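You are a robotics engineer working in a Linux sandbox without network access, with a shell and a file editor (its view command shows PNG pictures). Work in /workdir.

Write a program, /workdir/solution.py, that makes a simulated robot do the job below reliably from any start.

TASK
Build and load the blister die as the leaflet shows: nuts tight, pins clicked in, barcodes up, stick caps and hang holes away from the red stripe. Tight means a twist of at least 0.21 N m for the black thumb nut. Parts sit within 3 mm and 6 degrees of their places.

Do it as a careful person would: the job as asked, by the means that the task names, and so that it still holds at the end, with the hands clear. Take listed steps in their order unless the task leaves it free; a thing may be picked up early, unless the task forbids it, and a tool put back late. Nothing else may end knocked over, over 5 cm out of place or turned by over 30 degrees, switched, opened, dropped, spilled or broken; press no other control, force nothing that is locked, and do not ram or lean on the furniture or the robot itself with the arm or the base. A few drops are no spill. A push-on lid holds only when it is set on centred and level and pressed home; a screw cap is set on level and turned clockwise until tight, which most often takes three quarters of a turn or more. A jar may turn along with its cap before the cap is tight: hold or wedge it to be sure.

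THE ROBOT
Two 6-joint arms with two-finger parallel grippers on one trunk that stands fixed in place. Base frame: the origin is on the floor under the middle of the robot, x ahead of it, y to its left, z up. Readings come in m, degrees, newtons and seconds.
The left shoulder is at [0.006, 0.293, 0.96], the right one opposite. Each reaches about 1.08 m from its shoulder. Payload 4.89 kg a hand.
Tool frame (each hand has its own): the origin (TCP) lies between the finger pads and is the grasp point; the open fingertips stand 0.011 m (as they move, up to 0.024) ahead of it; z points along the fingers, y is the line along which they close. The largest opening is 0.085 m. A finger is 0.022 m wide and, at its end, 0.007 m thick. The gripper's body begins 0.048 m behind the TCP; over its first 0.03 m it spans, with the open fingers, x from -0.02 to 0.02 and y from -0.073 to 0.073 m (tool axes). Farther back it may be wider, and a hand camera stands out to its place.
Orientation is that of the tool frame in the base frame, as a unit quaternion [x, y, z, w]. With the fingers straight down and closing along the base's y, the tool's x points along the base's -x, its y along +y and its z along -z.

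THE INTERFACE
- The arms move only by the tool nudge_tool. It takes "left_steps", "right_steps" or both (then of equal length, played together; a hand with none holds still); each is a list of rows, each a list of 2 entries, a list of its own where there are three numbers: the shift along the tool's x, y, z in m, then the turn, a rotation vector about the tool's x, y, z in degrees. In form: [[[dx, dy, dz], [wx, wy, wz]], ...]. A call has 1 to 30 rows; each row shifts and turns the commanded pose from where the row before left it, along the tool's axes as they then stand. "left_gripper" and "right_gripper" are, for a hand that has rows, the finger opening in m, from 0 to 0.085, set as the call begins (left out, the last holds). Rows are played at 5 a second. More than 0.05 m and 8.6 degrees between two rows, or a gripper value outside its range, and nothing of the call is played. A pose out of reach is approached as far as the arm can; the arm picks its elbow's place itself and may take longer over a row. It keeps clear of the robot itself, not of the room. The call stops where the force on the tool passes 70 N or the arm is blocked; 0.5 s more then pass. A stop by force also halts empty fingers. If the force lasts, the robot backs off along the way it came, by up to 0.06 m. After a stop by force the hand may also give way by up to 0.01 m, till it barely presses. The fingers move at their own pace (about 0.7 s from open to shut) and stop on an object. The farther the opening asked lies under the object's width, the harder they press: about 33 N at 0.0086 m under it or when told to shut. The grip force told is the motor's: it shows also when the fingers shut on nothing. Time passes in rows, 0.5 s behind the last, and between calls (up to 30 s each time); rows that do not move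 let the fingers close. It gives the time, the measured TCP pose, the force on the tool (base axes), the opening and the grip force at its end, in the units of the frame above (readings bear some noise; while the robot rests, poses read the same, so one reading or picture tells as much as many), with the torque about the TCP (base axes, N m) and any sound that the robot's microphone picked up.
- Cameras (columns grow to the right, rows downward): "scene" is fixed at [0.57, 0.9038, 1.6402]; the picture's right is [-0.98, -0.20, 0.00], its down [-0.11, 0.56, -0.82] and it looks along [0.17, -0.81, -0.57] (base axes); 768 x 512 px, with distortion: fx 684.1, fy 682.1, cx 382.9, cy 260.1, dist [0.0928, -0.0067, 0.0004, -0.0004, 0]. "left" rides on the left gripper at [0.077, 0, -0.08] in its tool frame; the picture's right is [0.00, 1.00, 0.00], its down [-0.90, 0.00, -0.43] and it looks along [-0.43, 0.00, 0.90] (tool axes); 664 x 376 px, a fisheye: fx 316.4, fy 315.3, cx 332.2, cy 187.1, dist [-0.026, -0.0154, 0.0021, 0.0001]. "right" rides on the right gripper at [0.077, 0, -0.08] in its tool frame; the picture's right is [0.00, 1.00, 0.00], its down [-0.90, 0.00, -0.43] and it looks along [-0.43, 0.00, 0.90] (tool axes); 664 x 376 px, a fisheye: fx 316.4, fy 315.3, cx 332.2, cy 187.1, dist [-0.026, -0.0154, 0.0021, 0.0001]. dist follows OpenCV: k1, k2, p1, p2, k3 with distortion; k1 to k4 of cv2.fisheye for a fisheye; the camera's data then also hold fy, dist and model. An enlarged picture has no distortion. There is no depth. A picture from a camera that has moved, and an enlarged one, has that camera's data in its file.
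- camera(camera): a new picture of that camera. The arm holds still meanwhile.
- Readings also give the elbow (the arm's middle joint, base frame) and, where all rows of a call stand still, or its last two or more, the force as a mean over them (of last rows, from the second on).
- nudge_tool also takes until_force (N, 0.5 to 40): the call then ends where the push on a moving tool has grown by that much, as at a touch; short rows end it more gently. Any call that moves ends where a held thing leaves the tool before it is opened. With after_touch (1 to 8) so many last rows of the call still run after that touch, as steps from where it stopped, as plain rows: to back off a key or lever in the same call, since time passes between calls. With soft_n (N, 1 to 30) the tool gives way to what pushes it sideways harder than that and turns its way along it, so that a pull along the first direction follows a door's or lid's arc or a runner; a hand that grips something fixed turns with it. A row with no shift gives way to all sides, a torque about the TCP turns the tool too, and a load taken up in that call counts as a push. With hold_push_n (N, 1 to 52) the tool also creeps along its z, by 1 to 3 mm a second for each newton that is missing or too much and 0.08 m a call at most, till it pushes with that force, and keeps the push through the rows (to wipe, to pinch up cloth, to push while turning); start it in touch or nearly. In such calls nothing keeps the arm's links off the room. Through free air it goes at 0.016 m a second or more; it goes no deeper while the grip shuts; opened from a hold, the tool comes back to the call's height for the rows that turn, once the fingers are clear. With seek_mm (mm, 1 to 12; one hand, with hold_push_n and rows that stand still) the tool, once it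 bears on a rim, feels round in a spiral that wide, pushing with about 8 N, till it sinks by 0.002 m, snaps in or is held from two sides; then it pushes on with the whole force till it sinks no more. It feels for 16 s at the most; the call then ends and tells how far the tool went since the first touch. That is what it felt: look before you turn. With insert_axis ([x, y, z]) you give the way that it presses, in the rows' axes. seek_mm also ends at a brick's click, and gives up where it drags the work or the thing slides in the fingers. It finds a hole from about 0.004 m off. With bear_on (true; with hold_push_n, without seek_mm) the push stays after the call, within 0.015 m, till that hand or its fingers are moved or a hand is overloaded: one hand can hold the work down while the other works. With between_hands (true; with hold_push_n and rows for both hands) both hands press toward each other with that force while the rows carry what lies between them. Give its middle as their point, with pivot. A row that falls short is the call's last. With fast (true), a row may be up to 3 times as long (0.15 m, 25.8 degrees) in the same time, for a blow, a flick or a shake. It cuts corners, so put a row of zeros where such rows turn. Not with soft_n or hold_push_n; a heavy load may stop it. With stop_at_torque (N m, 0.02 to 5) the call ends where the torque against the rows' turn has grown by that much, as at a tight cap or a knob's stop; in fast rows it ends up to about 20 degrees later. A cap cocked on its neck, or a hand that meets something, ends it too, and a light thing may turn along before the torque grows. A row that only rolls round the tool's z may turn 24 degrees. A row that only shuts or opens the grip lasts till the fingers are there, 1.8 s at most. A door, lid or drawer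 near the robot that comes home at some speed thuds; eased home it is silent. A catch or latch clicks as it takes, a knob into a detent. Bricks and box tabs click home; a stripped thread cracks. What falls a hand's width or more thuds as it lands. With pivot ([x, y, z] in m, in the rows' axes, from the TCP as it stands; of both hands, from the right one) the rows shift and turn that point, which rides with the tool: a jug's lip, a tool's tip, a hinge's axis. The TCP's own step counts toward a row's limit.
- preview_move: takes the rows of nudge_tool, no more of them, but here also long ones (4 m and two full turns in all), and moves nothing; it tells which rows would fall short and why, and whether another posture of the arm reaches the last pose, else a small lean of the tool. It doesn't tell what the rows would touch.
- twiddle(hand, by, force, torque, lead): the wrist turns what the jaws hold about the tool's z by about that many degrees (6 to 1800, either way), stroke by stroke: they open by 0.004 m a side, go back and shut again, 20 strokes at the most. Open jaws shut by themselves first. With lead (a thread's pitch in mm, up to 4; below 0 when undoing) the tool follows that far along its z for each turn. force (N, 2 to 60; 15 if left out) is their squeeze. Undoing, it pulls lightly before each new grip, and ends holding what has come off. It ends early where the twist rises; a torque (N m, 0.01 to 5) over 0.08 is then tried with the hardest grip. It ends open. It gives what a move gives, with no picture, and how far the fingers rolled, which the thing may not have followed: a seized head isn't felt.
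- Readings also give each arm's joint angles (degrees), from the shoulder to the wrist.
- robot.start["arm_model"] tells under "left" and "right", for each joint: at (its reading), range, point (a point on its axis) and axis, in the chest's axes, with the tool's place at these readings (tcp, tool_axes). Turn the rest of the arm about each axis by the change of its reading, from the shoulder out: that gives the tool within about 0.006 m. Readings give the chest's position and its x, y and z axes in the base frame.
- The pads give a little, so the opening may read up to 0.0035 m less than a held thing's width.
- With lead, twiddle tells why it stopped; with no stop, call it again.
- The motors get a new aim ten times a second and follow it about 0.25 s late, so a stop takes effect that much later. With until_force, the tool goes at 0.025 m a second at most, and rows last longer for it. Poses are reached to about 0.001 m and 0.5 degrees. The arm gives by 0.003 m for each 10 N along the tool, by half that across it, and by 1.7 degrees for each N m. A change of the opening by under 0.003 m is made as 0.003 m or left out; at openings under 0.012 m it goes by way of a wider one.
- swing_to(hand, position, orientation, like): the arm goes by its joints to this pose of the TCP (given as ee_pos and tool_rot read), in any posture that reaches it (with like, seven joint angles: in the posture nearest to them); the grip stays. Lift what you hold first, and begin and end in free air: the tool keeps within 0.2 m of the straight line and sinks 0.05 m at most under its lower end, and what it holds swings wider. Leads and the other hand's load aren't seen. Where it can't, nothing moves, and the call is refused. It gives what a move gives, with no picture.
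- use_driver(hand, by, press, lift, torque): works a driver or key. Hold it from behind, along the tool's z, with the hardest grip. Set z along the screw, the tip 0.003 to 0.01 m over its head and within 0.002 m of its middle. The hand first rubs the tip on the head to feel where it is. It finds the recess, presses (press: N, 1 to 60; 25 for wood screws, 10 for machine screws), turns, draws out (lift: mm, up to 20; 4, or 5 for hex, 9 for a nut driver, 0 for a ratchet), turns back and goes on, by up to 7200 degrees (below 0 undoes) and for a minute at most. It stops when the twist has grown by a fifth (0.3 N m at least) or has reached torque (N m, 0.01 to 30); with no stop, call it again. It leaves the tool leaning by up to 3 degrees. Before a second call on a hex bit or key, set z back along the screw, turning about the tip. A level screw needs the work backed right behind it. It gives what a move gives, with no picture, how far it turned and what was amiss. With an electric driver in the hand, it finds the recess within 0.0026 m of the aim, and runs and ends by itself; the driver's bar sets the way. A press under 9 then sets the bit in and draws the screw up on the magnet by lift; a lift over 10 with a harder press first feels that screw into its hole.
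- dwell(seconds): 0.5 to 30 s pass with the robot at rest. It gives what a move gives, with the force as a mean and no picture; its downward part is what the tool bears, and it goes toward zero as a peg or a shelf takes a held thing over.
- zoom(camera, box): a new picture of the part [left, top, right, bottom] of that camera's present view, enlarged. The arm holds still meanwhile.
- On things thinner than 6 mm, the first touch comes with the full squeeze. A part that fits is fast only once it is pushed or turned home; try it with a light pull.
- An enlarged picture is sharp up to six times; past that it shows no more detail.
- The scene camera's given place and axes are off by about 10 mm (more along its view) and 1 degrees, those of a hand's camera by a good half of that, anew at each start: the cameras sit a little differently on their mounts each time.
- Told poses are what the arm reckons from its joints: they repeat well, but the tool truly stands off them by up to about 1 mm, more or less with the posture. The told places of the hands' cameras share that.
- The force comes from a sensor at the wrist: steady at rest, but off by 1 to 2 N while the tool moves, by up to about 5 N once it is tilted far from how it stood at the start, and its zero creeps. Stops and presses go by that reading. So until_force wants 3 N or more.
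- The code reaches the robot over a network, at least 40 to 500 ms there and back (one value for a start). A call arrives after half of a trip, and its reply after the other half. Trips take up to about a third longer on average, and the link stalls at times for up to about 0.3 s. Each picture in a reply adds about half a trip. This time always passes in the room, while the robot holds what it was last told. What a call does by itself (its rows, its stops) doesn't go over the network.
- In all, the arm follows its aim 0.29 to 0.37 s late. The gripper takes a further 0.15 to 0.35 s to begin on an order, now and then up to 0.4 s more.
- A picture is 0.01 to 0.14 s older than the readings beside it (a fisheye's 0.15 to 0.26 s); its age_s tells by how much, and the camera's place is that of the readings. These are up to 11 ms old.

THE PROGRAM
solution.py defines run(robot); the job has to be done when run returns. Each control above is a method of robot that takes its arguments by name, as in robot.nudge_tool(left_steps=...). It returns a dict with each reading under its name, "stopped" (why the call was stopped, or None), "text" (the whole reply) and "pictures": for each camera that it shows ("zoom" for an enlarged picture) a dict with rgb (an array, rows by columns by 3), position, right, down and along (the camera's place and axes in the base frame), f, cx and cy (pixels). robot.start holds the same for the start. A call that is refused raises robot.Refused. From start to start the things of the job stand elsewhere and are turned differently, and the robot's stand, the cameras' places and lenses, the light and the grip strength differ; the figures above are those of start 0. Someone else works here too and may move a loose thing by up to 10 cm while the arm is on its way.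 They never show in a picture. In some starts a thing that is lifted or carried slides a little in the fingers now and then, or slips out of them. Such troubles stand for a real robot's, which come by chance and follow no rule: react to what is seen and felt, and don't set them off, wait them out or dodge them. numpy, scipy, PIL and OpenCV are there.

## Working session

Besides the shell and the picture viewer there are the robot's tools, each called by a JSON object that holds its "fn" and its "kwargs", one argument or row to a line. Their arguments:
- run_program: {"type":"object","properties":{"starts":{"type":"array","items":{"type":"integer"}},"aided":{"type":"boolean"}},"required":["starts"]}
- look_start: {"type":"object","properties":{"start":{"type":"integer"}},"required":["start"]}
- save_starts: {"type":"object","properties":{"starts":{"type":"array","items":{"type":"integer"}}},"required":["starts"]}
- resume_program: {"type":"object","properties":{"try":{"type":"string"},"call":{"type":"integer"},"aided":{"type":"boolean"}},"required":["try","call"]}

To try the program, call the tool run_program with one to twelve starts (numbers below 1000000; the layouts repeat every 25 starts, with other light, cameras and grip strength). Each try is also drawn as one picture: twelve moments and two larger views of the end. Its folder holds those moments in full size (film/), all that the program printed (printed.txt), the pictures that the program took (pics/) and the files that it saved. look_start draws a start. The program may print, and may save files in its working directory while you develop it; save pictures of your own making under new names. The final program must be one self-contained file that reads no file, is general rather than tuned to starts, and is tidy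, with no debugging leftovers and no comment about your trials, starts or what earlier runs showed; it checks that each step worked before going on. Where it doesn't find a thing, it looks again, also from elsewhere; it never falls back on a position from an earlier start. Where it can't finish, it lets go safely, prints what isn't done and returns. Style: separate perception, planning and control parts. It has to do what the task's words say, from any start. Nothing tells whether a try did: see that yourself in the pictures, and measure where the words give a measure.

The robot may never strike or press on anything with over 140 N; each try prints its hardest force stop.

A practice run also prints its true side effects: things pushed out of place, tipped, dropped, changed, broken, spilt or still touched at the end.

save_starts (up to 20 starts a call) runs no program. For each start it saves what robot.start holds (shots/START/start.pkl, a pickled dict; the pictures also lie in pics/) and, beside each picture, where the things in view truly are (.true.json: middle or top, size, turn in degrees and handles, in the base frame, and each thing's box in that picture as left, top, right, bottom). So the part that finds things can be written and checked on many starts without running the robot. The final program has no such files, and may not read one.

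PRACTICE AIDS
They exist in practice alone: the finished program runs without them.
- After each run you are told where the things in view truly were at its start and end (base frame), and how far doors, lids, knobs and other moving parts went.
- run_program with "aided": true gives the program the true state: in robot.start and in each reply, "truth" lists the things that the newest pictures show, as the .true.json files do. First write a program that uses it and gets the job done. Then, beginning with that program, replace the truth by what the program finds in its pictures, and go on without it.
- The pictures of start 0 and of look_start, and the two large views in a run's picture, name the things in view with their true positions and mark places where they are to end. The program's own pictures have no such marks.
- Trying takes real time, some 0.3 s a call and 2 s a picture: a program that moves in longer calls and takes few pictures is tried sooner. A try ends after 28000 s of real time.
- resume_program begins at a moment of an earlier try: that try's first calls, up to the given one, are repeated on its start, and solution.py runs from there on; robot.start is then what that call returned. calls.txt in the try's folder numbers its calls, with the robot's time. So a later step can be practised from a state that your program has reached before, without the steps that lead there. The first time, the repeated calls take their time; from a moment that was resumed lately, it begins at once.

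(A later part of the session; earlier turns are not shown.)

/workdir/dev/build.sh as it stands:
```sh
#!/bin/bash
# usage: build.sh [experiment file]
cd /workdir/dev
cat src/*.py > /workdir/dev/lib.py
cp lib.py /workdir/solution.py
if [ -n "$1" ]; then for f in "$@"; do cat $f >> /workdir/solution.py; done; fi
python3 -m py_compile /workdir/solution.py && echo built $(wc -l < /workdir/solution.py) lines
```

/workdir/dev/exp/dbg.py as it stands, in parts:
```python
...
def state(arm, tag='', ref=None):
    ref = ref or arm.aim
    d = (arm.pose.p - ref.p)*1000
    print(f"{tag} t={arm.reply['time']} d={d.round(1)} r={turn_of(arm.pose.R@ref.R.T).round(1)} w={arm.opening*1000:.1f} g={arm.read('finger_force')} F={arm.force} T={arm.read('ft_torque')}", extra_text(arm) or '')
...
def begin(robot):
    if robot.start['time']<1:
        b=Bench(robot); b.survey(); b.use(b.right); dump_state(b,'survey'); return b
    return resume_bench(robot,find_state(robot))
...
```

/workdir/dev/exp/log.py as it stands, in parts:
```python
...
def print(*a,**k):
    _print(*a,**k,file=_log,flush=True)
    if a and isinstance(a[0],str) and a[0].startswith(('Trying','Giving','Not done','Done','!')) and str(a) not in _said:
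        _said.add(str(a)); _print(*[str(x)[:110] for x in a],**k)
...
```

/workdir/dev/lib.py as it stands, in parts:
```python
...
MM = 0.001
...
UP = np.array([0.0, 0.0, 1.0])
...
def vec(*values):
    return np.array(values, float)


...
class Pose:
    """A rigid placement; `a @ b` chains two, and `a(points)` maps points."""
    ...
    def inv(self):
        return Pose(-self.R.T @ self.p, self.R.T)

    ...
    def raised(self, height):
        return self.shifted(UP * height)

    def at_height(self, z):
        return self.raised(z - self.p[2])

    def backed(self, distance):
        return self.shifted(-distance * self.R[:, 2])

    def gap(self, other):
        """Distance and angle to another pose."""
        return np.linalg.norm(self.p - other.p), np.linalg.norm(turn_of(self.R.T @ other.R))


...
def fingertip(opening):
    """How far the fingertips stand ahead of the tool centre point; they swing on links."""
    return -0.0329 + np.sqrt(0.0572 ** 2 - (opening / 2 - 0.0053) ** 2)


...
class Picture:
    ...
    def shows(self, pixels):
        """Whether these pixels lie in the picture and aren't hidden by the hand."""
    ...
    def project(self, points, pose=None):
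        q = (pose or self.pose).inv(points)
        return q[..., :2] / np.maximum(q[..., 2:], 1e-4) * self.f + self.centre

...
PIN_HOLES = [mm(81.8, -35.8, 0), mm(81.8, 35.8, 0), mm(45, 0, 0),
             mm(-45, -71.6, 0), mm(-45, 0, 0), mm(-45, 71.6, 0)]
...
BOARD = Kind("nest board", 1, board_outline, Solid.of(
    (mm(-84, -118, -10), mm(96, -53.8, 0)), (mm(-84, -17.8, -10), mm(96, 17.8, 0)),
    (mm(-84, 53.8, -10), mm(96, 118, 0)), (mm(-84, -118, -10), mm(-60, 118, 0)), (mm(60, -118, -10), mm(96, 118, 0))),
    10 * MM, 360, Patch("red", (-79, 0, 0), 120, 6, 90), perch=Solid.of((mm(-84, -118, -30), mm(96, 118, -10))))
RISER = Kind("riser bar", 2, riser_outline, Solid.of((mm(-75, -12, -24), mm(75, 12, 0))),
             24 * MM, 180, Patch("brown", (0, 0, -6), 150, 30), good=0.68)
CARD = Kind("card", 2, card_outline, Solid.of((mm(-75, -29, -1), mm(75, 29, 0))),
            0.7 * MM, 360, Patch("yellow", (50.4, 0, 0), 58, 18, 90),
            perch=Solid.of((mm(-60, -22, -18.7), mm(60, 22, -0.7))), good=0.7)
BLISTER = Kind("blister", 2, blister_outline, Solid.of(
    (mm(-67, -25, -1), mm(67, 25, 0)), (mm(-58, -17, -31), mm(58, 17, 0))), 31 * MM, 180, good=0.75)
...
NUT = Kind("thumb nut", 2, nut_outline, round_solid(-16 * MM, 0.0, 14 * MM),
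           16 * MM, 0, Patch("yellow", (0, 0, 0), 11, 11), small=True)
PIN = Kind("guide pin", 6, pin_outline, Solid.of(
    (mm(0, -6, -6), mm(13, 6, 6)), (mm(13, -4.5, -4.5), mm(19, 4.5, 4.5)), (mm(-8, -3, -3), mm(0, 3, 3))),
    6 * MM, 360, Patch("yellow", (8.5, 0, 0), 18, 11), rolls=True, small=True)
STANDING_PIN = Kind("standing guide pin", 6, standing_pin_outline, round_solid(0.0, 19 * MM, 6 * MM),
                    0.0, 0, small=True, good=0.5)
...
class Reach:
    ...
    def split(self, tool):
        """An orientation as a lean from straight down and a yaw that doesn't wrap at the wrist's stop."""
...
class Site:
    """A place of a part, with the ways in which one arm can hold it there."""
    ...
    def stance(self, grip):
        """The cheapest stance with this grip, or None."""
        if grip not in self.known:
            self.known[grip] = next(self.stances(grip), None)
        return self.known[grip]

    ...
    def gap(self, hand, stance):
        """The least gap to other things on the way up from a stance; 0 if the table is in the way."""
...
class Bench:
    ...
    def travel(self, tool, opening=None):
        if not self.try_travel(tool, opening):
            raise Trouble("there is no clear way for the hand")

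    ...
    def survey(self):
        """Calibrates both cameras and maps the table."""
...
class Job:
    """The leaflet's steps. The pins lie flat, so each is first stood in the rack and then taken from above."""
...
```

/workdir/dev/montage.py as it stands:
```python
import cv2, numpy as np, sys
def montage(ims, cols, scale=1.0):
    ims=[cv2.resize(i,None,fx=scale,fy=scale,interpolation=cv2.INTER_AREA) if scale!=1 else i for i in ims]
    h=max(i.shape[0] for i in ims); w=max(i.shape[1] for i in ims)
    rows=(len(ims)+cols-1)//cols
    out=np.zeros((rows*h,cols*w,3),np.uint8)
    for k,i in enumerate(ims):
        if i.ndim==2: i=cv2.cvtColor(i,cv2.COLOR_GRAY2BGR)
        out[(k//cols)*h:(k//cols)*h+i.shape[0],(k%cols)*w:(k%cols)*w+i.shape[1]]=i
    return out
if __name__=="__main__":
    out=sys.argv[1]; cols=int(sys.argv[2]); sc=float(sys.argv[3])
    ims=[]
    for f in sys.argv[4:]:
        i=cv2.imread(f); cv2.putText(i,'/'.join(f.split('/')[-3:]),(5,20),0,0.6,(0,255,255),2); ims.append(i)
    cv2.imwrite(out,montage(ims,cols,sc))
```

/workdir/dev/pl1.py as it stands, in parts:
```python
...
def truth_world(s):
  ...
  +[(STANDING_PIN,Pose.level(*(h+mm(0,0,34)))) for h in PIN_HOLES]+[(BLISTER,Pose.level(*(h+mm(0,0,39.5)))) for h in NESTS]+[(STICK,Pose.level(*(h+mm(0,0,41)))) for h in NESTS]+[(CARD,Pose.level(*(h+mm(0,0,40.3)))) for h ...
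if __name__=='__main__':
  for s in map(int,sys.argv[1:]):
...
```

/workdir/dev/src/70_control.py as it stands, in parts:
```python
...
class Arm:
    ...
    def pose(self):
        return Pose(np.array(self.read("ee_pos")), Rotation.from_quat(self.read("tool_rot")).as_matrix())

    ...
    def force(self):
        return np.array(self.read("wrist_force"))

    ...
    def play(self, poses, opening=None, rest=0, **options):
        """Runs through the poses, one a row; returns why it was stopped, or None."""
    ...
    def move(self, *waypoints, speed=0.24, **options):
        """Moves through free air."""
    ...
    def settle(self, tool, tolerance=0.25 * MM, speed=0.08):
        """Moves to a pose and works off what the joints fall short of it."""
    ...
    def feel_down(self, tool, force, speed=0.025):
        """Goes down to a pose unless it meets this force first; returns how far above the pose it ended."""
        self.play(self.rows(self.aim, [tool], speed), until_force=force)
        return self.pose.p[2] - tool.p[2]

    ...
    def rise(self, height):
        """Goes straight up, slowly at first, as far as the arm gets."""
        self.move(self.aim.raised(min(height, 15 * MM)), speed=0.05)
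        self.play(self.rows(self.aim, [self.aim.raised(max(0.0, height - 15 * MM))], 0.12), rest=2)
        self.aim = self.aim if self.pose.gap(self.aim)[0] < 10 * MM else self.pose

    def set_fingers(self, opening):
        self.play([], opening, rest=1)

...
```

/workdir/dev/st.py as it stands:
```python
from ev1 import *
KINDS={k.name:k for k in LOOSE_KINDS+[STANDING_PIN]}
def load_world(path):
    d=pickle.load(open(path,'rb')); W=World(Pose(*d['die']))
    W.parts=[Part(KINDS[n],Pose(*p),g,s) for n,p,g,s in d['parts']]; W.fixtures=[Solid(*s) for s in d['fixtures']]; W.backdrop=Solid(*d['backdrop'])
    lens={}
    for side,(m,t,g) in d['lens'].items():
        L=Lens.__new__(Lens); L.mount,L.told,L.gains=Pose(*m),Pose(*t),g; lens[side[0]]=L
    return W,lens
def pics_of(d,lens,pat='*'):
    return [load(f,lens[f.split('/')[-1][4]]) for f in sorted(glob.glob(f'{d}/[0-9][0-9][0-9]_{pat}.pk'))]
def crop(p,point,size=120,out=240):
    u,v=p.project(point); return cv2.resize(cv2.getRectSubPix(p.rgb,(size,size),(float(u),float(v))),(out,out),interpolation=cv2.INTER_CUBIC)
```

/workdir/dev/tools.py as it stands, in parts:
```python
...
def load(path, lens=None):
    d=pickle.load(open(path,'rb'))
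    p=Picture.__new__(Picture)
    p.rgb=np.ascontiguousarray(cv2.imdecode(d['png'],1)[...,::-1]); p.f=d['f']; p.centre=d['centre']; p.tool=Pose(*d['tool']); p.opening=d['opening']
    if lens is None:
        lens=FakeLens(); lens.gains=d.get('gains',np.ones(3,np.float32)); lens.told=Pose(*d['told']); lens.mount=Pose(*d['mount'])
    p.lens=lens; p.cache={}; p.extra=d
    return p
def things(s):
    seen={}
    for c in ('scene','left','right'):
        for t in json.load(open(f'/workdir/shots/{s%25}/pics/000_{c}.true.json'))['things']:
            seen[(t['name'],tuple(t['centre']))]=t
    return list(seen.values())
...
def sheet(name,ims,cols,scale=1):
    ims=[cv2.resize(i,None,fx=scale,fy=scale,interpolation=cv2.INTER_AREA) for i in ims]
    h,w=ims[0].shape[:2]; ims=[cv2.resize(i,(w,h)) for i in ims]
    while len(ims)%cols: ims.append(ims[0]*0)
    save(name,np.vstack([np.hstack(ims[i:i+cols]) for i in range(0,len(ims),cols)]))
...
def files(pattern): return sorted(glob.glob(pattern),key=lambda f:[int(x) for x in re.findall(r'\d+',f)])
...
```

```bash
cd /workdir/dev; cat /tmp/pl_a.txt; for s in 53 54 55 56 57; do echo -n "$s snaps: "; grep -c "heard: snap" ../runs/020_start$s/log.txt; done; grep -h "heard" ../runs/020_start5*/log.txt | grep -o "heard[^']*" | sort | uniq -c; grep -E "feel.*w=0.0" ../runs/020_start5[3457]/log.txt | cut -c1-150; ls ../runs | tr '\n' ' '
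```

```text
0 [ 0.855 -0.2  ] 6s pin[r5.9 2s] pin[r3.8 1s] boa[l1.8 0s]
8 [ 0.805 -0.2  ] 7s pin[r2.1 0s] pin[r4.6 1s] pin[r2.5 0s] pin[FAIL [-90. -30.] 97]
10 [ 0.805 -0.3  ] 9s pin[r4.7 1s] pin[l3.3 1s] pin[r4.5 1s] pin[FAIL [ -11. -209.] 87]
11 [ 0.805 -0.25 ] 5s pin[r6.5 1s] pin[r1.1 0s] car[FAIL [ 108. -138.] 32]
15 [ 0.805 -0.2  ] 7s pin[r3.5 1s] pin[r7.6 1s] pin[FAIL [-97.  40.] 69]
18 [ 0.905 -0.2  ] 5s pin[r4.4 1s] pin[r4.8 1s] pin[FAIL [-91. -31.] -85] boa[l2.8 0s]
53 snaps: 2
54 snaps: 6
55 snaps: 1
56 snaps: 3
57 snaps: 6
     32 heard: snap
../runs/020_start53/log.txt:  feel t=928.2 d=[ 1.3 -0.3 15.2] r=[-0.2 -0.3  0. ] w=0.0 g=32.8 F=[-0.7  1.1  3.6]
../runs/020_start53/log.txt:  feel t=976.4 d=[ 0.5 -0.2 14.9] r=[-0.1 -0.6 -0. ] w=0.0 g=33.0 F=[-2.9 -0.6 24.4]
../runs/020_start53/log.txt:  feel t=1019.5 d=[ 0.7 -0.  14.8] r=[ 0.  -0.5 -0.1] w=0.0 g=32.8 F=[-3.   0.7 27. ]
../runs/020_start53/log.txt:  feel t=1066.8 d=[ 1.9  0.1 14.8] r=[-0.2 -0.  -0.2] w=0.0 g=31.4 F=[-0.7  1.3  2.3]
../runs/020_start53/log.txt:  feel t=1113.4 d=[ 1.1  0.4 15. ] r=[ 0.6 -0.3  0.2] w=0.0 g=32.6 F=[-4.3 -1.4 29.9]
../runs/020_start53/log.txt:  feel t=1160.1 d=[ 0.9  0.7 15. ] r=[ 0.1 -0.7 -0. ] w=0.0 g=32.5 F=[-3.4 -0.6 28.5]
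../runs/020_start54/log.txt:  feel t=788.7 d=[ 1.2  0.2 15.2] r=[ 0.1 -0.7  0. ] w=0.0 g=31.7 F=[-4.  -0.6 27.8]
../runs/020_start54/log.txt:  feel t=828.7 d=[ 0.8 -0.  14.7] r=[-0.1 -0.5  0.2] w=0.0 g=31.9 F=[-4.3  0.7 27.4]
../runs/020_start54/log.txt:  feel t=865.0 d=[ 0.2 -0.3 14.8] r=[ 0.3 -0.2  0.2] w=0.0 g=32.1 F=[-6.1  0.1 28.5]
../runs/020_start54/log.txt:  feel t=904.0 d=[ 1.4 -0.  15. ] r=[ 0.3 -0.2 -0. ] w=0.0 g=31.7 F=[-3.6  0.9 33.2]
../runs/020_start54/log.txt:  feel t=942.3 d=[ 1.6  0.7 14.7] r=[-0.1 -0.2  0.1] w=0.0 g=31.9 F=[-4.7 -0.1 30.2]
../runs/020_start54/log.txt:  feel t=977.8 d=[ 2.3  1.2 14.9] r=[-0.2 -0.4  0. ] w=0.0 g=31.8 F=[-3.   2.6 29.5]
../runs/020_start55/log.txt:  feel t=1094.4 d=[ 2.4  0.  14. ] r=[-0.1 -0.3 -0. ] w=0.0 g=40.9 F=[-0.6 -0.2  3.3]
../runs/020_start55/log.txt:  feel t=1139.2 d=[ 1.2  0.2 13.8] r=[-0.2 -1.  -0. ] w=0.0 g=41.0 F=[-2.3 -1.  23.5]
../runs/020_start55/log.txt:  feel t=1181.8 d=[ 0.8  0.3 13.5] r=[ 0.  -0.6 -0. ] w=0.0 g=41.5 F=[-3.9 -1.9 24.3]
../runs/020_start55/log.txt:  feel t=1226.6 d=[ 2.4 -0.  18. ] r=[ 0.  -0.6  0.1] w=0.0 g=41.7 F=[-1.1  0.2  3. ]
../runs/020_start55/log.txt:  feel t=1270.4 d=[ 1.9 -0.  13.7] r=[ 0.2 -0.7 -0. ] w=0.0 g=41.4 F=[-4.7 -0.1 28.8]
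../runs/020_start55/log.txt:  feel t=1314.5 d=[ 1.2 -0.4 13.8] r=[ 0.5 -0.4  0. ] w=0.0 g=41.5 F=[-5.7  0.1 28.8]
../runs/020_start57/log.txt:  feel t=1044.1 d=[ 0.3 -0.3 14.2] r=[-0.3 -0.5  0. ] w=0.0 g=26.7 F=[-4.  -0.1 24.8]
../runs/020_start57/log.txt:  feel t=1098.2 d=[-0.   0.5 14.7] r=[-0.1 -0.6 -0. ] w=0.0 g=27.0 F=[-7.8 -0.9 27.4]
../runs/020_start57/log.txt:  feel t=1155.8 d=[ 1.4 -0.4 14.4] r=[-0.1 -0.7 -0. ] w=0.0 g=27.1 F=[-2.4 -1.  27.1]
../runs/020_start57/log.txt:  feel t=1213.0 d=[ 1.1  0.2 14.4] r=[ 0.1 -0.1 -0. ] w=0.0 g=26.7 F=[-5.7  0.8 31.1]
../runs/020_start57/log.txt:  feel t=1269.3 d=[ 2.9 -0.  13.9] r=[ 0.2 -0.6  0.1] w=0.0 g=26.5 F=[-0.1  0.9 28.5]
../runs/020_start57/log.txt:  feel t=1326.4 d=[ 2.4  0.6 14.4] r=[ 0.2 -0.7  0.5] w=0.0 g=27.0 F=[-3.8 -0.6 29.1]
003_start0 004_start0 005_start0 006_start0 007_start1 007_start2 007_start3 008_start0 008_start3 009_start4 009_start7 010_start25 010_start26 010_start27 010_start28 010_start29 010_start30 011_start31 011_start32 011_start33 011_start35 011_start36 011_start39 011_start43 011_start48 012_start39 013_start39 014_start39 015_start39 016_start39 017_start25 017_start27 017_start29 017_start39 018_start25 019_start25 020_start50 020_start51 020_start52 020_start53 020_start54 020_start55 020_start56 020_start57 
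```

```bash
cd /workdir/dev; cat > plan_view.py <<'E'
from pl1 import *
def view(W,x0=-250,x1=240,y0=-330,y1=330,k=1.1,extra=()):
    im=np.full((int((x1-x0)*k),int((y1-y0)*k),3),(60,110,70),np.uint8)
    def box(s,col):
        for c in W.die.inv(s.corners).reshape(-1,8,3):
            uv=np.stack([(y1-c[:,1]*1000)*k,(x1-c[:,0]*1000)*k],1).astype(np.int32)
            cv2.fillConvexPoly(im,cv2.convexHull(uv),col)
    for f in W.fixtures: box(f,(110,110,110))
    for p in W.parts:
        col={PIN:(250,200,0),NUT:(0,0,0),CARD:(230,230,230),BLISTER:(170,200,220),BOARD:(200,150,90),RISER:(110,60,50)}.get(p.kind,(220,220,60))
        box(p.solid,col)
    for f in W.fixtures[1:]:
        for c in W.die.inv(f.corners).reshape(-1,8,3):
            uv=np.stack([(y1-c[:,1]*1000)*k,(x1-c[:,0]*1000)*k],1).astype(np.int32); cv2.polylines(im,[cv2.convexHull(uv)],True,(255,0,0))
    return im
if __name__=='__main__':
    ims=[]
    for s in map(int,sys.argv[1:]):
        im=view(truth_world(s)); cv2.putText(im,str(s),(5,30),0,1,(255,255,255),2); ims.append(im)
    sheet('a.png',ims,3,0.75)
E
python3 plan_view.py 0 8 10 11 15 18
```

```text
(no output)
```

View /workdir/out/a.png

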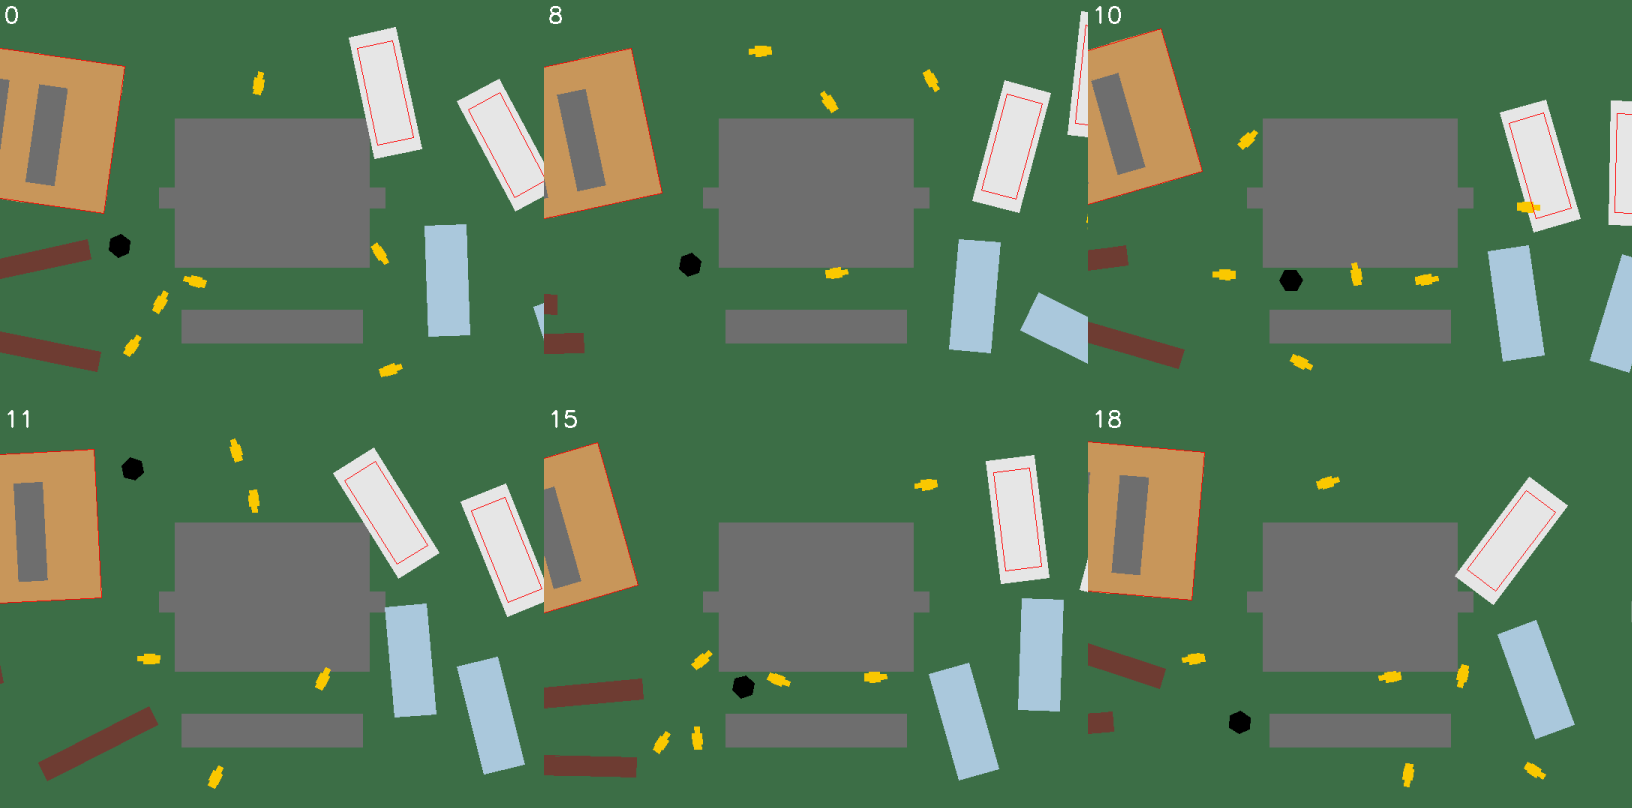

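```bash
cd /workdir/dev; ls ../runs/020_start53 | grep -v "\.pk" | tr '\n' ' '; grep -n -E "^= click|heard|w=0.0" ../runs/020_start53/log.txt | cut -c1-130; awk '$2>965 && $2<985' ../runs/020_start53/calls.txt | cut -c1-150; cat ../runs/020_start53/printed.txt | head; cat exp/m4.py
```

```text
calls.txt film film.png log.txt pics printed.txt solution.py survey.st t0217.st t0255.st t0297.st t0336.st t0375.st t0452.st t0489.st t0527.st t0562.st t0716.st t0883.st t0931.st t0980.st t1023.st t1070.st t1117.st t1163.st t1197.st t1256.st t1292.st t1328.st t1361.st t1395.st 126:    [928.2] w=0.0 g=32.8 ['heard: snap', 'stops so far: 1, the hardest at 70 N', 'stopped in row 6 (right hand): the force on 
127:  feel t=928.2 d=[ 1.3 -0.3 15.2] r=[-0.2 -0.3  0. ] w=0.0 g=32.8 F=[-0.7  1.1  3.6]
129:= click_in_pin True 931.5
135:  feel t=976.4 d=[ 0.5 -0.2 14.9] r=[-0.1 -0.6 -0. ] w=0.0 g=33.0 F=[-2.9 -0.6 24.4]
137:= click_in_pin True 980.2
143:  feel t=1019.5 d=[ 0.7 -0.  14.8] r=[ 0.  -0.5 -0.1] w=0.0 g=32.8 F=[-3.   0.7 27. ]
145:= click_in_pin True 1023.2
151:    [1066.8] w=0.0 g=31.4 ['heard: snap', 'stops so far: 2, the hardest at 70 N', 'stopped in row 6 (right hand): the force on
152:  feel t=1066.8 d=[ 1.9  0.1 14.8] r=[-0.2 -0.  -0.2] w=0.0 g=31.4 F=[-0.7  1.3  2.3]
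154:= click_in_pin True 1070.2
160:  feel t=1113.4 d=[ 1.1  0.4 15. ] r=[ 0.6 -0.3  0.2] w=0.0 g=32.6 F=[-4.3 -1.4 29.9]
162:= click_in_pin True 1117.1
168:  feel t=1160.1 d=[ 0.9  0.7 15. ] r=[ 0.1 -0.7 -0. ] w=0.0 g=32.5 F=[-3.4 -0.6 28.5]
170:= click_in_pin True 1163.8
609 966.5 s nudge_tool
610 968.5 s nudge_tool
611 970.0 s nudge_tool
612 971.4 s nudge_tool
613 972.7 s nudge_tool
614 974.0 s nudge_tool
615 976.4 s nudge_tool
616 978.1 s nudge_tool
617 980.2 s nudge_tool
618 980.5 s zoom
619 981.5 s preview_move
620 984.3 s nudge_tool
621 984.6 s zoom
Trying again: the fingers didn't shut on a blister as they should

def run(robot):
    b=begin(robot); W=b.world; R=b.right; job=Job(b)
    seat=job.seat(STUDS[0],50)
    def dw(s=0.5):
        R.note(robot.dwell(seconds=s)); return R.twist
    def yaw():
        T=[t for t in robot.zoom(camera='right',box=[300,200,360,260])['truth'] if 'nut' in t['name']]
        if not T: T=[t for t in robot.camera(camera='right')['truth'] if 'nut' in t['name']]
        return min(T,key=lambda t:np.linalg.norm(np.array(t['centre'])-seat.p))['yaw'] if T else None
    tool=seat@pinch(mm(0,0,-8),4.5*MM,28*MM,0,0)
    R.move(tool.raised(0.03),opening=0.036); R.settle(tool.raised(0.017)); R.feel_down(tool,5)
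    def regrip(roll=100,shut=0.0):
        R.set_fingers(0.036); R.roll(R.reach.solve(R.aim)[1]-roll,rest=2); dw(); z=dw(); R.set_fingers(shut); return z
    def loosen():
        regrip(0); R.roll(-45,rest=2); R.set_fingers(0.036); print('loosened',yaw())
    print('at first',yaw()); loosen()
    z=regrip(); out=[]
    for i in range(26):
        R.roll(2.5,rest=1); a=R.twist; c=dw(); d=dw(); out.append((yaw(),*[int(round(100*(v-z))) for v in (a,c,d)]))
    print(out); R.set_fingers(0.036); print('open',yaw())
    for step in (8,23):
        regrip(); R.ROW_ROLL=step; st=R.roll(69,rest=1); R.ROW_ROLL=23; print('fast',step,dw(),st,end=' '); R.set_fingers(0.036); print(yaw())
    for f,t in ((60,0.3),(60,0.35),(60,0.5),(60,1.0)):
        R.roll(R.reach.solve(R.aim)[1],rest=1); z0=R.pose
        r=robot.twiddle(hand='right',by=60,force=f,torque=t); R.note(r); print('twiddle',t,extra_text(R),fmt(z0.inv@R.pose),yaw()); R.aim=R.pose
    loosen(); R.roll(R.reach.solve(R.aim)[1],rest=1); z0=R.pose
    r=robot.twiddle(hand='right',by=180,force=30,torque=0.35); R.note(r); print('twiddle',extra_text(R),fmt(z0.inv@R.pose),yaw()); R.aim=R.pose
    R.move(R.aim.raised(0.1),rest=2)
    res=[]
    for x,y in ((0.65,-0.39),(0.65,-0.25),(0.65,-0.11),(0.75,-0.29),(0.70,-0.11)):
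      for tilt in (80,70):
        line=''
        for az in range(-160,180,20):
            T=hand_pose(vec(x,y,0.762),az,tilt)@Pose.level(0,0,0,180)
            if R.reach.margin(T)<0: line+=' '; continue
            P=[R.aim]+R.reach.line(R.aim,T.raised(0.12),0.1,25)+[T]
            r=robot.preview_move(right_steps=[[(a.inv@c).p.tolist(),turn_of((a.inv@c).R).tolist()] for a,c in zip(P,P[1:])])
            t=r['text']; res.append((x,y,tilt,az,len(P)-1,t)); line+='.' if 'every row' in t else 'B' if 'body' in t else 'x'
        print(x,y,tilt,'|'+line+'|')
    pickle.dump(res,open('prev.pkl','wb')); print(r.keys())
```

```bash
cd /workdir/dev; cat > exp/m5.py <<'E'

def run(robot):
    b=begin(robot); W=b.world; R=b.right; job=Job(b)
    def pull(hole,tag):
        seat=job.seat(hole,34); site=Site(R.reach,W,STANDING_PIN,seat,[p for p in W.parts if p.pose.gap(seat)[0]<0.003][0])
        st=next(filter(None,(site.stance(g) for g in site.grips))); tool=st.tool
        b.travel(tool.raised(0.05),0.018); R.settle(tool.raised(0.02)); R.move(tool,speed=0.03,rest=1); R.set_fingers(0.0)
        for k in range(4):
            R.play([R.aim.raised(0.0008)],rest=3); state(R,f'{tag} pull{k}',tool)
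        R.move(tool,rest=1); R.set_fingers(0.018); R.rise(0.05)
        return st
    def press(hole,st,forces):
        seat=job.seat(hole,34); tilt=st.tool.lean
        tool=Pose(seat.p+UP*(19*MM+3.2*MM*np.tan(np.radians(tilt))),st.tool.R).backed(fingertip(0.0))
        R.move(tool.raised(0.03),opening=0.0,speed=0.1,rest=3); R.settle(tool.raised(0.009))
        R.feel_down(tool.raised(-0.003),5.0); state(R,f'touch tilt {tilt:.0f}',tool)
        for k in range(forces):
            R.play([R.aim.raised(-0.0015)],rest=3); state(R,f'push{k}',tool)
            if R.force[2]>50: break
        R.move(R.aim.at_height(tool.p[2]+0.03),speed=0.05)
    st=pull(PIN_HOLES[0],'snapped')
    st=pull(PIN_HOLES[1],'silent')
    press(PIN_HOLES[1],st,16)
    pull(PIN_HOLES[1],'after')
E
./build.sh exp/dbg.py exp/m5.py; sed -n 600,620p ../runs/020_start53/calls.txt | head -3; python3 -c "
import pickle;print(pickle.load(open('/workdir/runs/020_start53/t0980.st','rb'))['time'])"
```

```text
built 1860 lines
600 953.9 s nudge_tool
601 954.1 s zoom
602 955.6 s nudge_tool
980.2
```

{"fn": "resume_program", "kwargs": {
  "try": "020_start53",
  "call": 617,
  "aided": false
}}

```text
start 53: the program ran to its end; ended at 1094 s after 71 calls; force stops 1, the hardest at 70 N; side effects: none; picture: runs/021_start53/film.png
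truly, at the start (base frame, m): nest board middle [0.902, 0.131, 0.765], turned -91.0 degrees; riser bar middle [0.691, 0.172, 0.752], turned 7.0 degrees; trial blister middle [0.765, -0.412, 0.755], turned -74.0 degrees; trial glue stick middle [0.648, -0.388, 0.752], turned 167.0 degrees; trial card middle [0.934, -0.402, 0.758], turned -95.0 degrees; riser bar middle [0.755, 0.043, 0.752], turned -8.0 degrees; trial blister middle [0.903, -0.714, 0.755], turned 119.0 degrees; trial glue stick middle [0.724, -0.598, 0.752], turned -174.0 degrees; trial card middle [0.845, -0.542, 0.758], turned -73.0 degrees; guide pin middle [0.643, -0.018, 0.746], turned -85.0 degrees; guide pin middle [0.761, -0.082, 0.746], turned 177.0 degrees; guide pin middle [0.959, -0.31, 0.746], turned -56.0 degrees; guide pin middle [0.687, 0.059, 0.746], turned -126.0 degrees; guide pin middle [0.918, -0.062, 0.746], turned 131.0 degrees; guide pin middle [0.755, -0.217, 0.746], turned 141.0 degrees; black thumb nut middle [0.805, -0.064, 0.748], turned -174.0 degrees
truly, at the end (base frame, m): nest board middle [0.861, -0.2, 0.781], turned -90.0 degrees; riser bar middle [0.854, -0.096, 0.764], turned -90.0 degrees; trial blister middle [0.765, -0.412, 0.755], turned -74.0 degrees; trial glue stick middle [0.648, -0.388, 0.752], turned 167.0 degrees; trial card middle [0.934, -0.402, 0.758], turned -95.0 degrees; riser bar middle [0.854, -0.304, 0.764], turned -90.0 degrees; trial blister middle [0.903, -0.714, 0.755], turned 119.0 degrees; trial glue stick middle [0.724, -0.598, 0.752], turned -174.0 degrees; trial card middle [0.845, -0.542, 0.758], turned -73.0 degrees; guide pin middle [0.699, -0.217, 0.758], turned 155.0 degrees; guide pin middle [0.699, -0.182, 0.758], turned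 108.0 degrees; guide pin middle [0.7, -0.11, 0.758], turned 85.0 degrees; guide pin middle [0.699, -0.254, 0.758], turned 140.0 degrees; guide pin middle [0.937, -0.236, 0.792], turned 75.0 degrees; guide pin middle [0.937, -0.165, 0.792], turned 128.0 degrees; black thumb nut middle [0.855, -0.096, 0.794], turned -66.0 degrees
0 F=[-3.   0.4 13.9] T=[-0.18, 0.14, -0.03] ['stops so far: 1, the hardest at 70 N']
push4 t=1048.4 d=[ 0.5 -0.5 -0.7] r=[-0.1 -0.4 -0.3] w=0.0 g=32.7 F=[-1.8  0.  16.9] T=[-0.23, 0.05, -0.04] ['stops so far: 1, the hardest at 70 N']
push5 t=1050.1 d=[ 0.6 -0.5 -0.8] r=[-0.1 -0.3 -0.3] w=0.0 g=33.0 F=[-4.3  0.  18.7] T=[-0.18, 0.14, -0.03] ['stops so far: 1, the hardest at 70 N']
push6 t=1051.8 d=[ 0.6 -0.5 -0.8] r=[-0.1 -0.3 -0.3] w=0.0 g=33.3 F=[-5.5 -0.2 21.9] T=[-0.18, 0.14, -0.03] ['stops so far: 1, the hardest at 70 N']
push7 t=1053.6 d=[ 0.4 -0.5 -0.8] r=[-0.2 -0.5 -0.3] w=0.0 g=33.1 F=[-3.8 -0.7 23.4] T=[-0.2, 0.06, -0.04] ['stops so far: 1, the hardest at 70 N']
push8 t=1055.3 d=[ 0.5 -0.5 -0.8] r=[-0.1 -0.4 -0.3] w=0.0 g=32.5 F=[-6.8 -0.7 26.8] T=[-0.17, 0.17, -0.03] ['stops so far: 1, the hardest at 70 N']
push9 t=1057.1 d=[ 0.4 -0.5 -0.8] r=[-0.2 -0.6 -0.3] w=0.0 g=32.7 F=[-4.6 -1.2 28.3] T=[-0.2, 0.15, -0.04] ['stops so far: 1, the hardest at 70 N']
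push10 t=1058.8 d=[ 0.5 -0.5 -0.9] r=[-0.1 -0.5 -0.3] w=0.0 g=32.9 F=[-8.2 -0.9 31.5] T=[-0.2, 0.19, -0.03] ['stops so far: 1, the hardest at 70 N']
push11 t=1060.5 d=[ 0.4 -0.5 -0.9] r=[-0.1 -0.7 -0.3] w=0.0 g=32.8 F=[-6.3 -1.4 33.2] T=[-0.23, 0.12, -0.04] ['stops so far: 1, the hardest at 70 N']
push12 t=1062.3 d=[ 0.4 -0.5 -0.9] r=[-0.1 -0.9 -0.3] w=0.0 g=33.1 F=[-7.  -1.4 36.6] T=[-0.25, 0.15, -0.04] ['stops so far: 1, the hardest at 70 N']
push13 t=1064.0 d=[ 0.4 -0.5 -0.9] r=[-0.1 -0.9 -0.3] w=0.0 g=33.1 F=[-7.4 -1.9 38. ] T=[-0.19, 0.13, -0.04] ['stops so far: 1, the hardest at 70 N']
push14 t=1065.8 d=[ 0.3 -0.5 -0.9] r=[-0.1 -1.  -0.3] w=0.0 g=33.0 F=[-8.  -1.8 41.3] T=[-0.23, 0.16, -0.05] ['stops so far: 1, the hardest at 70 N']
push15 t=1067.5 d=[ 0.3 -0.5 -0.9] r=[-0.1 -1.  -0.3] w=0.0 g=33.5 F=[-8.5 -1.9 42.9] T=[-0.24, 0.15, -0.04] ['stops so far: 1, the hardest at 70 N']
after pull0 t=1082.6 d=[-0.5 -0.7  0.3] r=[-0.3  0.2  0.3] w=12.0 g=42.7 F=[-0.9 -1.3  1.1] T=[-0.24, 0.05, -0.04] ['stops so far: 1, the hardest at 70 N']
after pull1 t=1084.3 d=[-0.5 -0.7  0.3] r=[-0.3  0.2  0.3] w=12.0 g=43.3 F=[-0.8 -1.4  1.1] T=[-0.25, 0.07, -0.04] ['stops so far: 1, the hardest at 70 N']
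after pull2 t=1086.0 d=[-0.5 -0.7  0.3] r=[-0.4  0.3  0.3] w=12.0 g=43.1 F=[-0.6 -1.1 -0.4] T=[-0.28, 0.03, -0.05] ['stops so far: 1, the hardest at 70 N']
after pull3 t=1087.8 d=[-0.5 -0.6  0.3] r=[-0.4  0.3  0.3] w=12.0 g=43.1 F=[-0.3 -1.5 -2.1] T=[-0.23, 0.03, -0.04] ['stops so far: 1, the hardest at 70 N']
```

```bash
cd /workdir; sed "s/'stops so far: 1, the hardest at 70 N'//" runs/021_start53/printed.txt | cut -c1-150
```

```text
state 020_start53/t0980.st
snapped pull0 t=994.5 d=[-0.1 -0.7  0.1] r=[-0.2  0.5  0.4] w=12.0 g=43.1 F=[ 0.   0.9 -1.1] T=[-0.1, 0.0, 0.0] []
snapped pull1 t=996.3 d=[-0.1 -0.7  0.1] r=[-0.2  0.5  0.4] w=12.0 g=42.5 F=[-0.6  1.1 -1.7] T=[-0.12, 0.02, 0.0] []
snapped pull2 t=998.0 d=[-0.1 -0.7  0.1] r=[-0.2  0.6  0.4] w=12.0 g=42.9 F=[-0.7  0.8 -4.5] T=[-0.08, 0.03, 0.0] []
snapped pull3 t=999.8 d=[ 0.  -0.7  0.1] r=[-0.2  0.6  0.4] w=12.0 g=43.0 F=[-1.   1.1 -7.5] T=[-0.09, 0.06, 0.0] []
silent pull0 t=1019.6 d=[-0.3 -0.6  0.8] r=[-0.2  0.1  0.3] w=12.0 g=42.5 F=[-0.6 -0.1  1.4] T=[-0.18, 0.02, -0.04] []
silent pull1 t=1021.4 d=[-0.3 -0.7  0.8] r=[-0.2  0.1  0.3] w=12.0 g=42.8 F=[-0.4  0.5 -0.9] T=[-0.12, 0.04, -0.03] []
silent pull2 t=1023.1 d=[-0.2 -0.7  0.8] r=[-0.2  0.2  0.3] w=12.0 g=42.8 F=[-0.8  0.9 -3.7] T=[-0.14, 0.06, -0.03] []
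silent pull3 t=1024.9 d=[-0.2 -0.7  0.9] r=[-0.2  0.2  0.3] w=12.0 g=42.4 F=[-1.5  0.8 -6.5] T=[-0.12, 0.04, -0.03] []
touch tilt 10 t=1039.7 d=[ 0.8 -0.4 -0.4] r=[-0.1 -0.  -0.3] w=0.0 g=32.6 F=[0.1 1.6 4. ] T=[-0.12, 0.07, -0.02] []
push0 t=1041.4 d=[ 0.8 -0.4 -0.6] r=[-0.2 -0.1 -0.3] w=0.0 g=33.0 F=[-1.2  0.7  7.5] T=[-0.16, 0.09, -0.02] []
push1 t=1043.2 d=[ 0.6 -0.4 -0.7] r=[-0.2 -0.2 -0.3] w=0.0 g=32.8 F=[-1.7  0.8  9.1] T=[-0.18, 0.09, -0.03] []
push2 t=1044.9 d=[ 0.7 -0.4 -0.7] r=[-0.2 -0.2 -0.3] w=0.0 g=33.1 F=[-2.6  0.4 12.2] T=[-0.16, 0.11, -0.03] []
push3 t=1046.6 d=[ 0.7 -0.5 -0.7] r=[-0.2 -0.2 -0.3] w=0.0 g=33.0 F=[-3.   0.4 13.9] T=[-0.18, 0.14, -0.03] []
push4 t=1048.4 d=[ 0.5 -0.5 -0.7] r=[-0.1 -0.4 -0.3] w=0.0 g=32.7 F=[-1.8  0.  16.9] T=[-0.23, 0.05, -0.04] []
push5 t=1050.1 d=[ 0.6 -0.5 -0.8] r=[-0.1 -0.3 -0.3] w=0.0 g=33.0 F=[-4.3  0.  18.7] T=[-0.18, 0.14, -0.03] []
push6 t=1051.8 d=[ 0.6 -0.5 -0.8] r=[-0.1 -0.3 -0.3] w=0.0 g=33.3 F=[-5.5 -0.2 21.9] T=[-0.18, 0.14, -0.03] []
push7 t=1053.6 d=[ 0.4 -0.5 -0.8] r=[-0.2 -0.5 -0.3] w=0.0 g=33.1 F=[-3.8 -0.7 23.4] T=[-0.2, 0.06, -0.04] []
push8 t=1055.3 d=[ 0.5 -0.5 -0.8] r=[-0.1 -0.4 -0.3] w=0.0 g=32.5 F=[-6.8 -0.7 26.8] T=[-0.17, 0.17, -0.03] []
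push9 t=1057.1 d=[ 0.4 -0.5 -0.8] r=[-0.2 -0.6 -0.3] w=0.0 g=32.7 F=[-4.6 -1.2 28.3] T=[-0.2, 0.15, -0.04] []
push10 t=1058.8 d=[ 0.5 -0.5 -0.9] r=[-0.1 -0.5 -0.3] w=0.0 g=32.9 F=[-8.2 -0.9 31.5] T=[-0.2, 0.19, -0.03] []
push11 t=1060.5 d=[ 0.4 -0.5 -0.9] r=[-0.1 -0.7 -0.3] w=0.0 g=32.8 F=[-6.3 -1.4 33.2] T=[-0.23, 0.12, -0.04] []
push12 t=1062.3 d=[ 0.4 -0.5 -0.9] r=[-0.1 -0.9 -0.3] w=0.0 g=33.1 F=[-7.  -1.4 36.6] T=[-0.25, 0.15, -0.04] []
push13 t=1064.0 d=[ 0.4 -0.5 -0.9] r=[-0.1 -0.9 -0.3] w=0.0 g=33.1 F=[-7.4 -1.9 38. ] T=[-0.19, 0.13, -0.04] []
push14 t=1065.8 d=[ 0.3 -0.5 -0.9] r=[-0.1 -1.  -0.3] w=0.0 g=33.0 F=[-8.  -1.8 41.3] T=[-0.23, 0.16, -0.05] []
push15 t=1067.5 d=[ 0.3 -0.5 -0.9] r=[-0.1 -1.  -0.3] w=0.0 g=33.5 F=[-8.5 -1.9 42.9] T=[-0.24, 0.15, -0.04] []
after pull0 t=1082.6 d=[-0.5 -0.7  0.3] r=[-0.3  0.2  0.3] w=12.0 g=42.7 F=[-0.9 -1.3  1.1] T=[-0.24, 0.05, -0.04] []
after pull1 t=1084.3 d=[-0.5 -0.7  0.3] r=[-0.3  0.2  0.3] w=12.0 g=43.3 F=[-0.8 -1.4  1.1] T=[-0.25, 0.07, -0.04] []
after pull2 t=1086.0 d=[-0.5 -0.7  0.3] r=[-0.4  0.3  0.3] w=12.0 g=43.1 F=[-0.6 -1.1 -0.4] T=[-0.28, 0.03, -0.05] []
after pull3 t=1087.8 d=[-0.5 -0.6  0.3] r=[-0.4  0.3  0.3] w=12.0 g=43.1 F=[-0.3 -1.5 -2.1] T=[-0.23, 0.03, -0.04] []
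```

```bash
cd /workdir/dev; ls ../runs/011_start35 | head -50 | tr '\n' ' '; cat > t5.py <<'E'
from st import *
run='011_start35'
ims=[]
for f in files(f'/workdir/runs/{run}/*.pk'):
    p=load(f); pt=vec(0.794,-0.512,0.746); uv=p.project(pt)
    if p.shows(uv) and (uv>40).all() and (uv<624).all():
        im=crop(p,pt,int(0.2*p.f/np.linalg.norm(p.pose.p-pt)),400); cv2.putText(im,f.split('/')[-1][:8],(5,20),0,0.6,(255,255,255),2); ims.append(im)
print(len(ims)); sheet('a.png',ims[:8],4)
E
python3 t5.py; python3 -c "
from tools import *
for t in things(10): print(t['name'],t['centre'],t['yaw'],t.get('size'))"
```

```text
001_r_p.pk 002_r_p.pk 003_r_p.pk 004_r_p.pk 005_r_p.pk 006_r_p.pk 007_r_p.pk 008_r_p.pk 009_r_p.pk 010_r_p.pk 011_r_p.pk 012_r_p.pk 013_r_p.pk 014_r_p.pk 015_l_p.pk 016_l_p.pk 017_l_p.pk 018_l_p.pk 019_l_p.pk 020_l_p.pk 021_l_p.pk 022_l_p.pk 023_l_p.pk 024_l_p.pk 025_l_p.pk calls.txt film film.png pics printed.txt solution.py state.st 14
nest board [0.891, 0.03, 0.765] -74.0 [0.236, 0.18, 0.01]
riser bar [0.63, -0.011, 0.752] -16.0 [0.024, 0.15, 0.024]
trial blister [0.677, -0.489, 0.755] -82.0 [0.05, 0.134, 0.031]
trial glue stick [0.708, -0.775, 0.752] 179.0 [0.024, 0.105, 0.024]
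trial card [0.844, -0.518, 0.758] -74.0 [0.058, 0.15, 0.001]
riser bar [0.726, 0.057, 0.752] 7.0 [0.024, 0.15, 0.024]
trial blister [0.665, -0.622, 0.755] 73.0 [0.05, 0.134, 0.031]
trial glue stick [0.907, -0.745, 0.752] 118.0 [0.024, 0.105, 0.024]
trial card [0.847, -0.632, 0.758] -91.0 [0.058, 0.15, 0.001]
guide pin [0.794, -0.504, 0.746] 87.0 [0.012, 0.012, 0.027]
guide pin [0.876, -0.164, 0.746] 134.0 [0.012, 0.012, 0.027]
guide pin [0.713, -0.295, 0.746] -171.0 [0.012, 0.012, 0.027]
guide pin [0.712, -0.135, 0.746] -91.0 [0.012, 0.012, 0.027]
guide pin [0.605, -0.229, 0.746] 63.0 [0.012, 0.012, 0.027]
guide pin [0.706, -0.381, 0.746] 95.0 [0.012, 0.012, 0.027]
black thumb nut [0.705, -0.216, 0.748] -148.0 [0.028, 0.028, 0.016]
```

View /workdir/out/a.png

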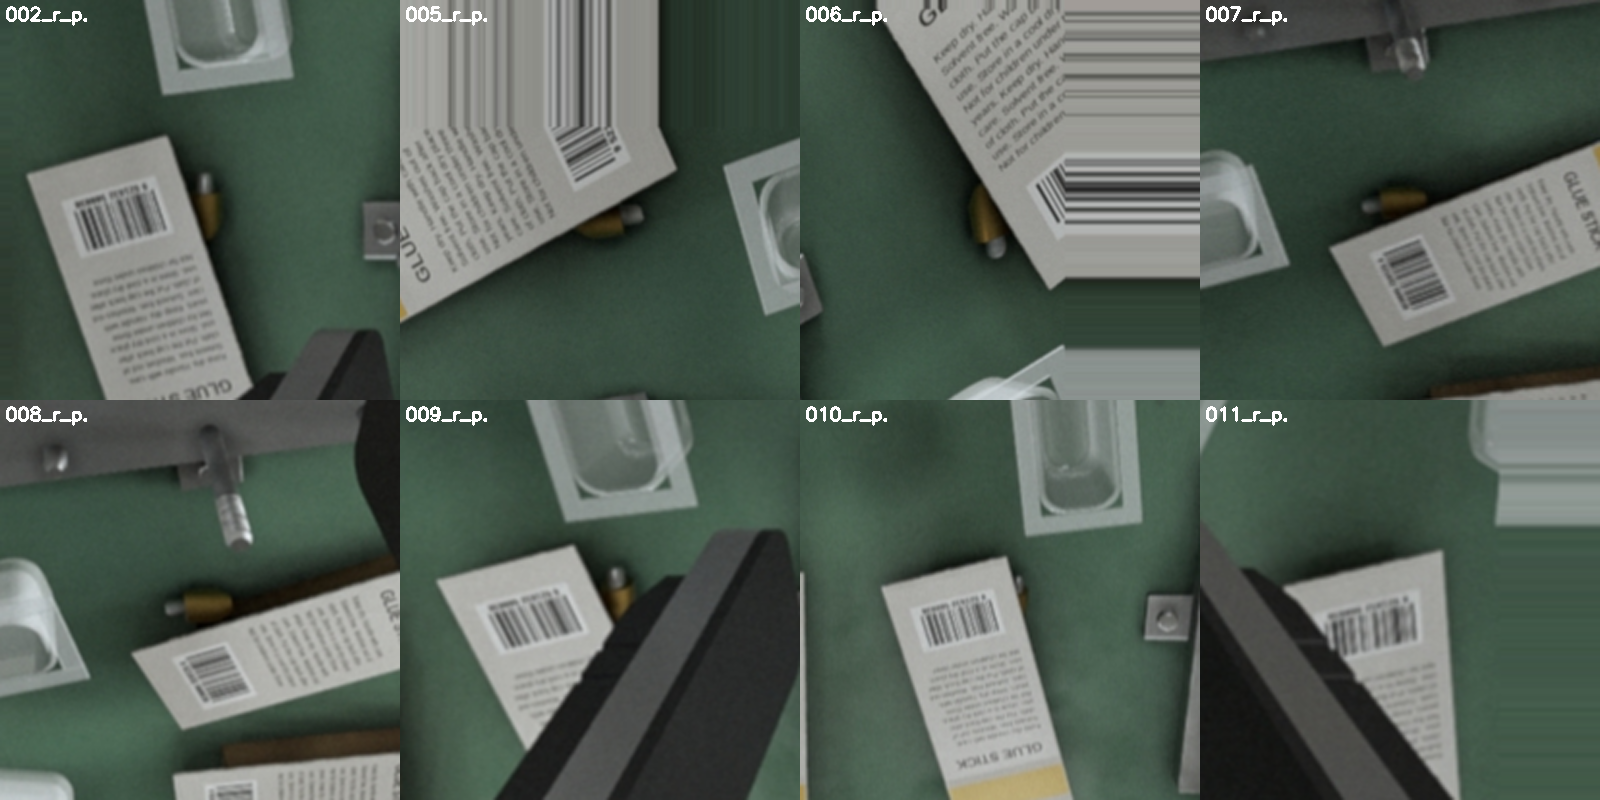

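```bash
cd /workdir/dev; cat > t6.py <<'E'
from st import *
out=[]
for run in ('020_start56','020_start53','020_start54'):
    W,lens=load_world(f'/workdir/runs/{run}/survey.st')
    fs=files(f'/workdir/runs/{run}/*.pk')
    for part in [p for p in W.parts if p.kind is CARD]:
        best=None
        for f in fs[-9:]:
            p=load(f,lens[f.split('/')[-1][4]])
            s=p.shows(p.project(part.pose(np.array([[x,y,0] for x in (-.05,0,.05) for y in (-.02,.02)])))).mean()
            if best is None or s>best[0]: best=(s,f,p)
        print(run,best[:2])
import os
print(os.listdir('/workdir/runs/020_start56/film'))
E
python3 t6.py; grep -n "take card" ../runs/020_start56/log.txt ../runs/020_start5[347]/log.txt; ls ../runs/020_start56/pics | tail -5
```

```text
020_start56 (np.float64(1.0), '/workdir/runs/020_start56/148_r_p.pk')
020_start56 (np.float64(1.0), '/workdir/runs/020_start56/144_r_p.pk')
020_start53 (np.float64(1.0), '/workdir/runs/020_start53/151_r_p.pk')
020_start53 (np.float64(1.0), '/workdir/runs/020_start53/155_r_p.pk')
020_start54 (np.float64(1.0), '/workdir/runs/020_start54/142_r_p.pk')
020_start54 (np.float64(1.0), '/workdir/runs/020_start54/146_r_p.pk')
['11_1367s.png', '04_218s.png', '02_105s.png', '10_1180s.png', '00_0s.png', '03_153s.png', '05_306s.png', '06_480s.png', '07_664s.png', '08_820s.png', '01_44s.png', '09_958s.png']
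../runs/020_start56/log.txt:202:take card right t=1306.1 pic=144 at [ 125. -351.    7.] yaw -22 lean 0 w 58.0 cost 0.0+0.0
../runs/020_start56/log.txt:209:take card right t=1339.8 pic=149 at [ 130. -226.    7.] yaw -2 lean 0 w 58.0 cost 0.0+0.0
../runs/020_start53/log.txt:203:take card right t=1339.0 pic=151 at [  79. -202.    7.] yaw -5 lean 0 w 58.0 cost 0.0+0.0
../runs/020_start53/log.txt:210:take card right t=1372.4 pic=156 at [ -10. -341.    7.] yaw 17 lean 0 w 58.0 cost 0.0+0.2
../runs/020_start54/log.txt:201:take card right t=1106.2 pic=142 at [  89. -249.    7.] yaw -3 lean 0 w 58.0 cost 0.0+0.1
../runs/020_start54/log.txt:208:take card right t=1134.4 pic=147 at [  72. -376.    7.] yaw 10 lean 0 w 58.0 cost 0.0+0.2
../runs/020_start57/log.txt:203:take card right t=1544.2 pic=146 at [  48. -329.    7.] yaw -7 lean 0 w 58.0 cost 0.0+0.1
../runs/020_start57/log.txt:210:take card right t=1582.2 pic=151 at [  44. -224.    7.] yaw 17 lean 0 w 58.0 cost 0.0+0.2
933_zoom.png
936_zoom.json
936_zoom.png
945_zoom.json
945_zoom.png
```

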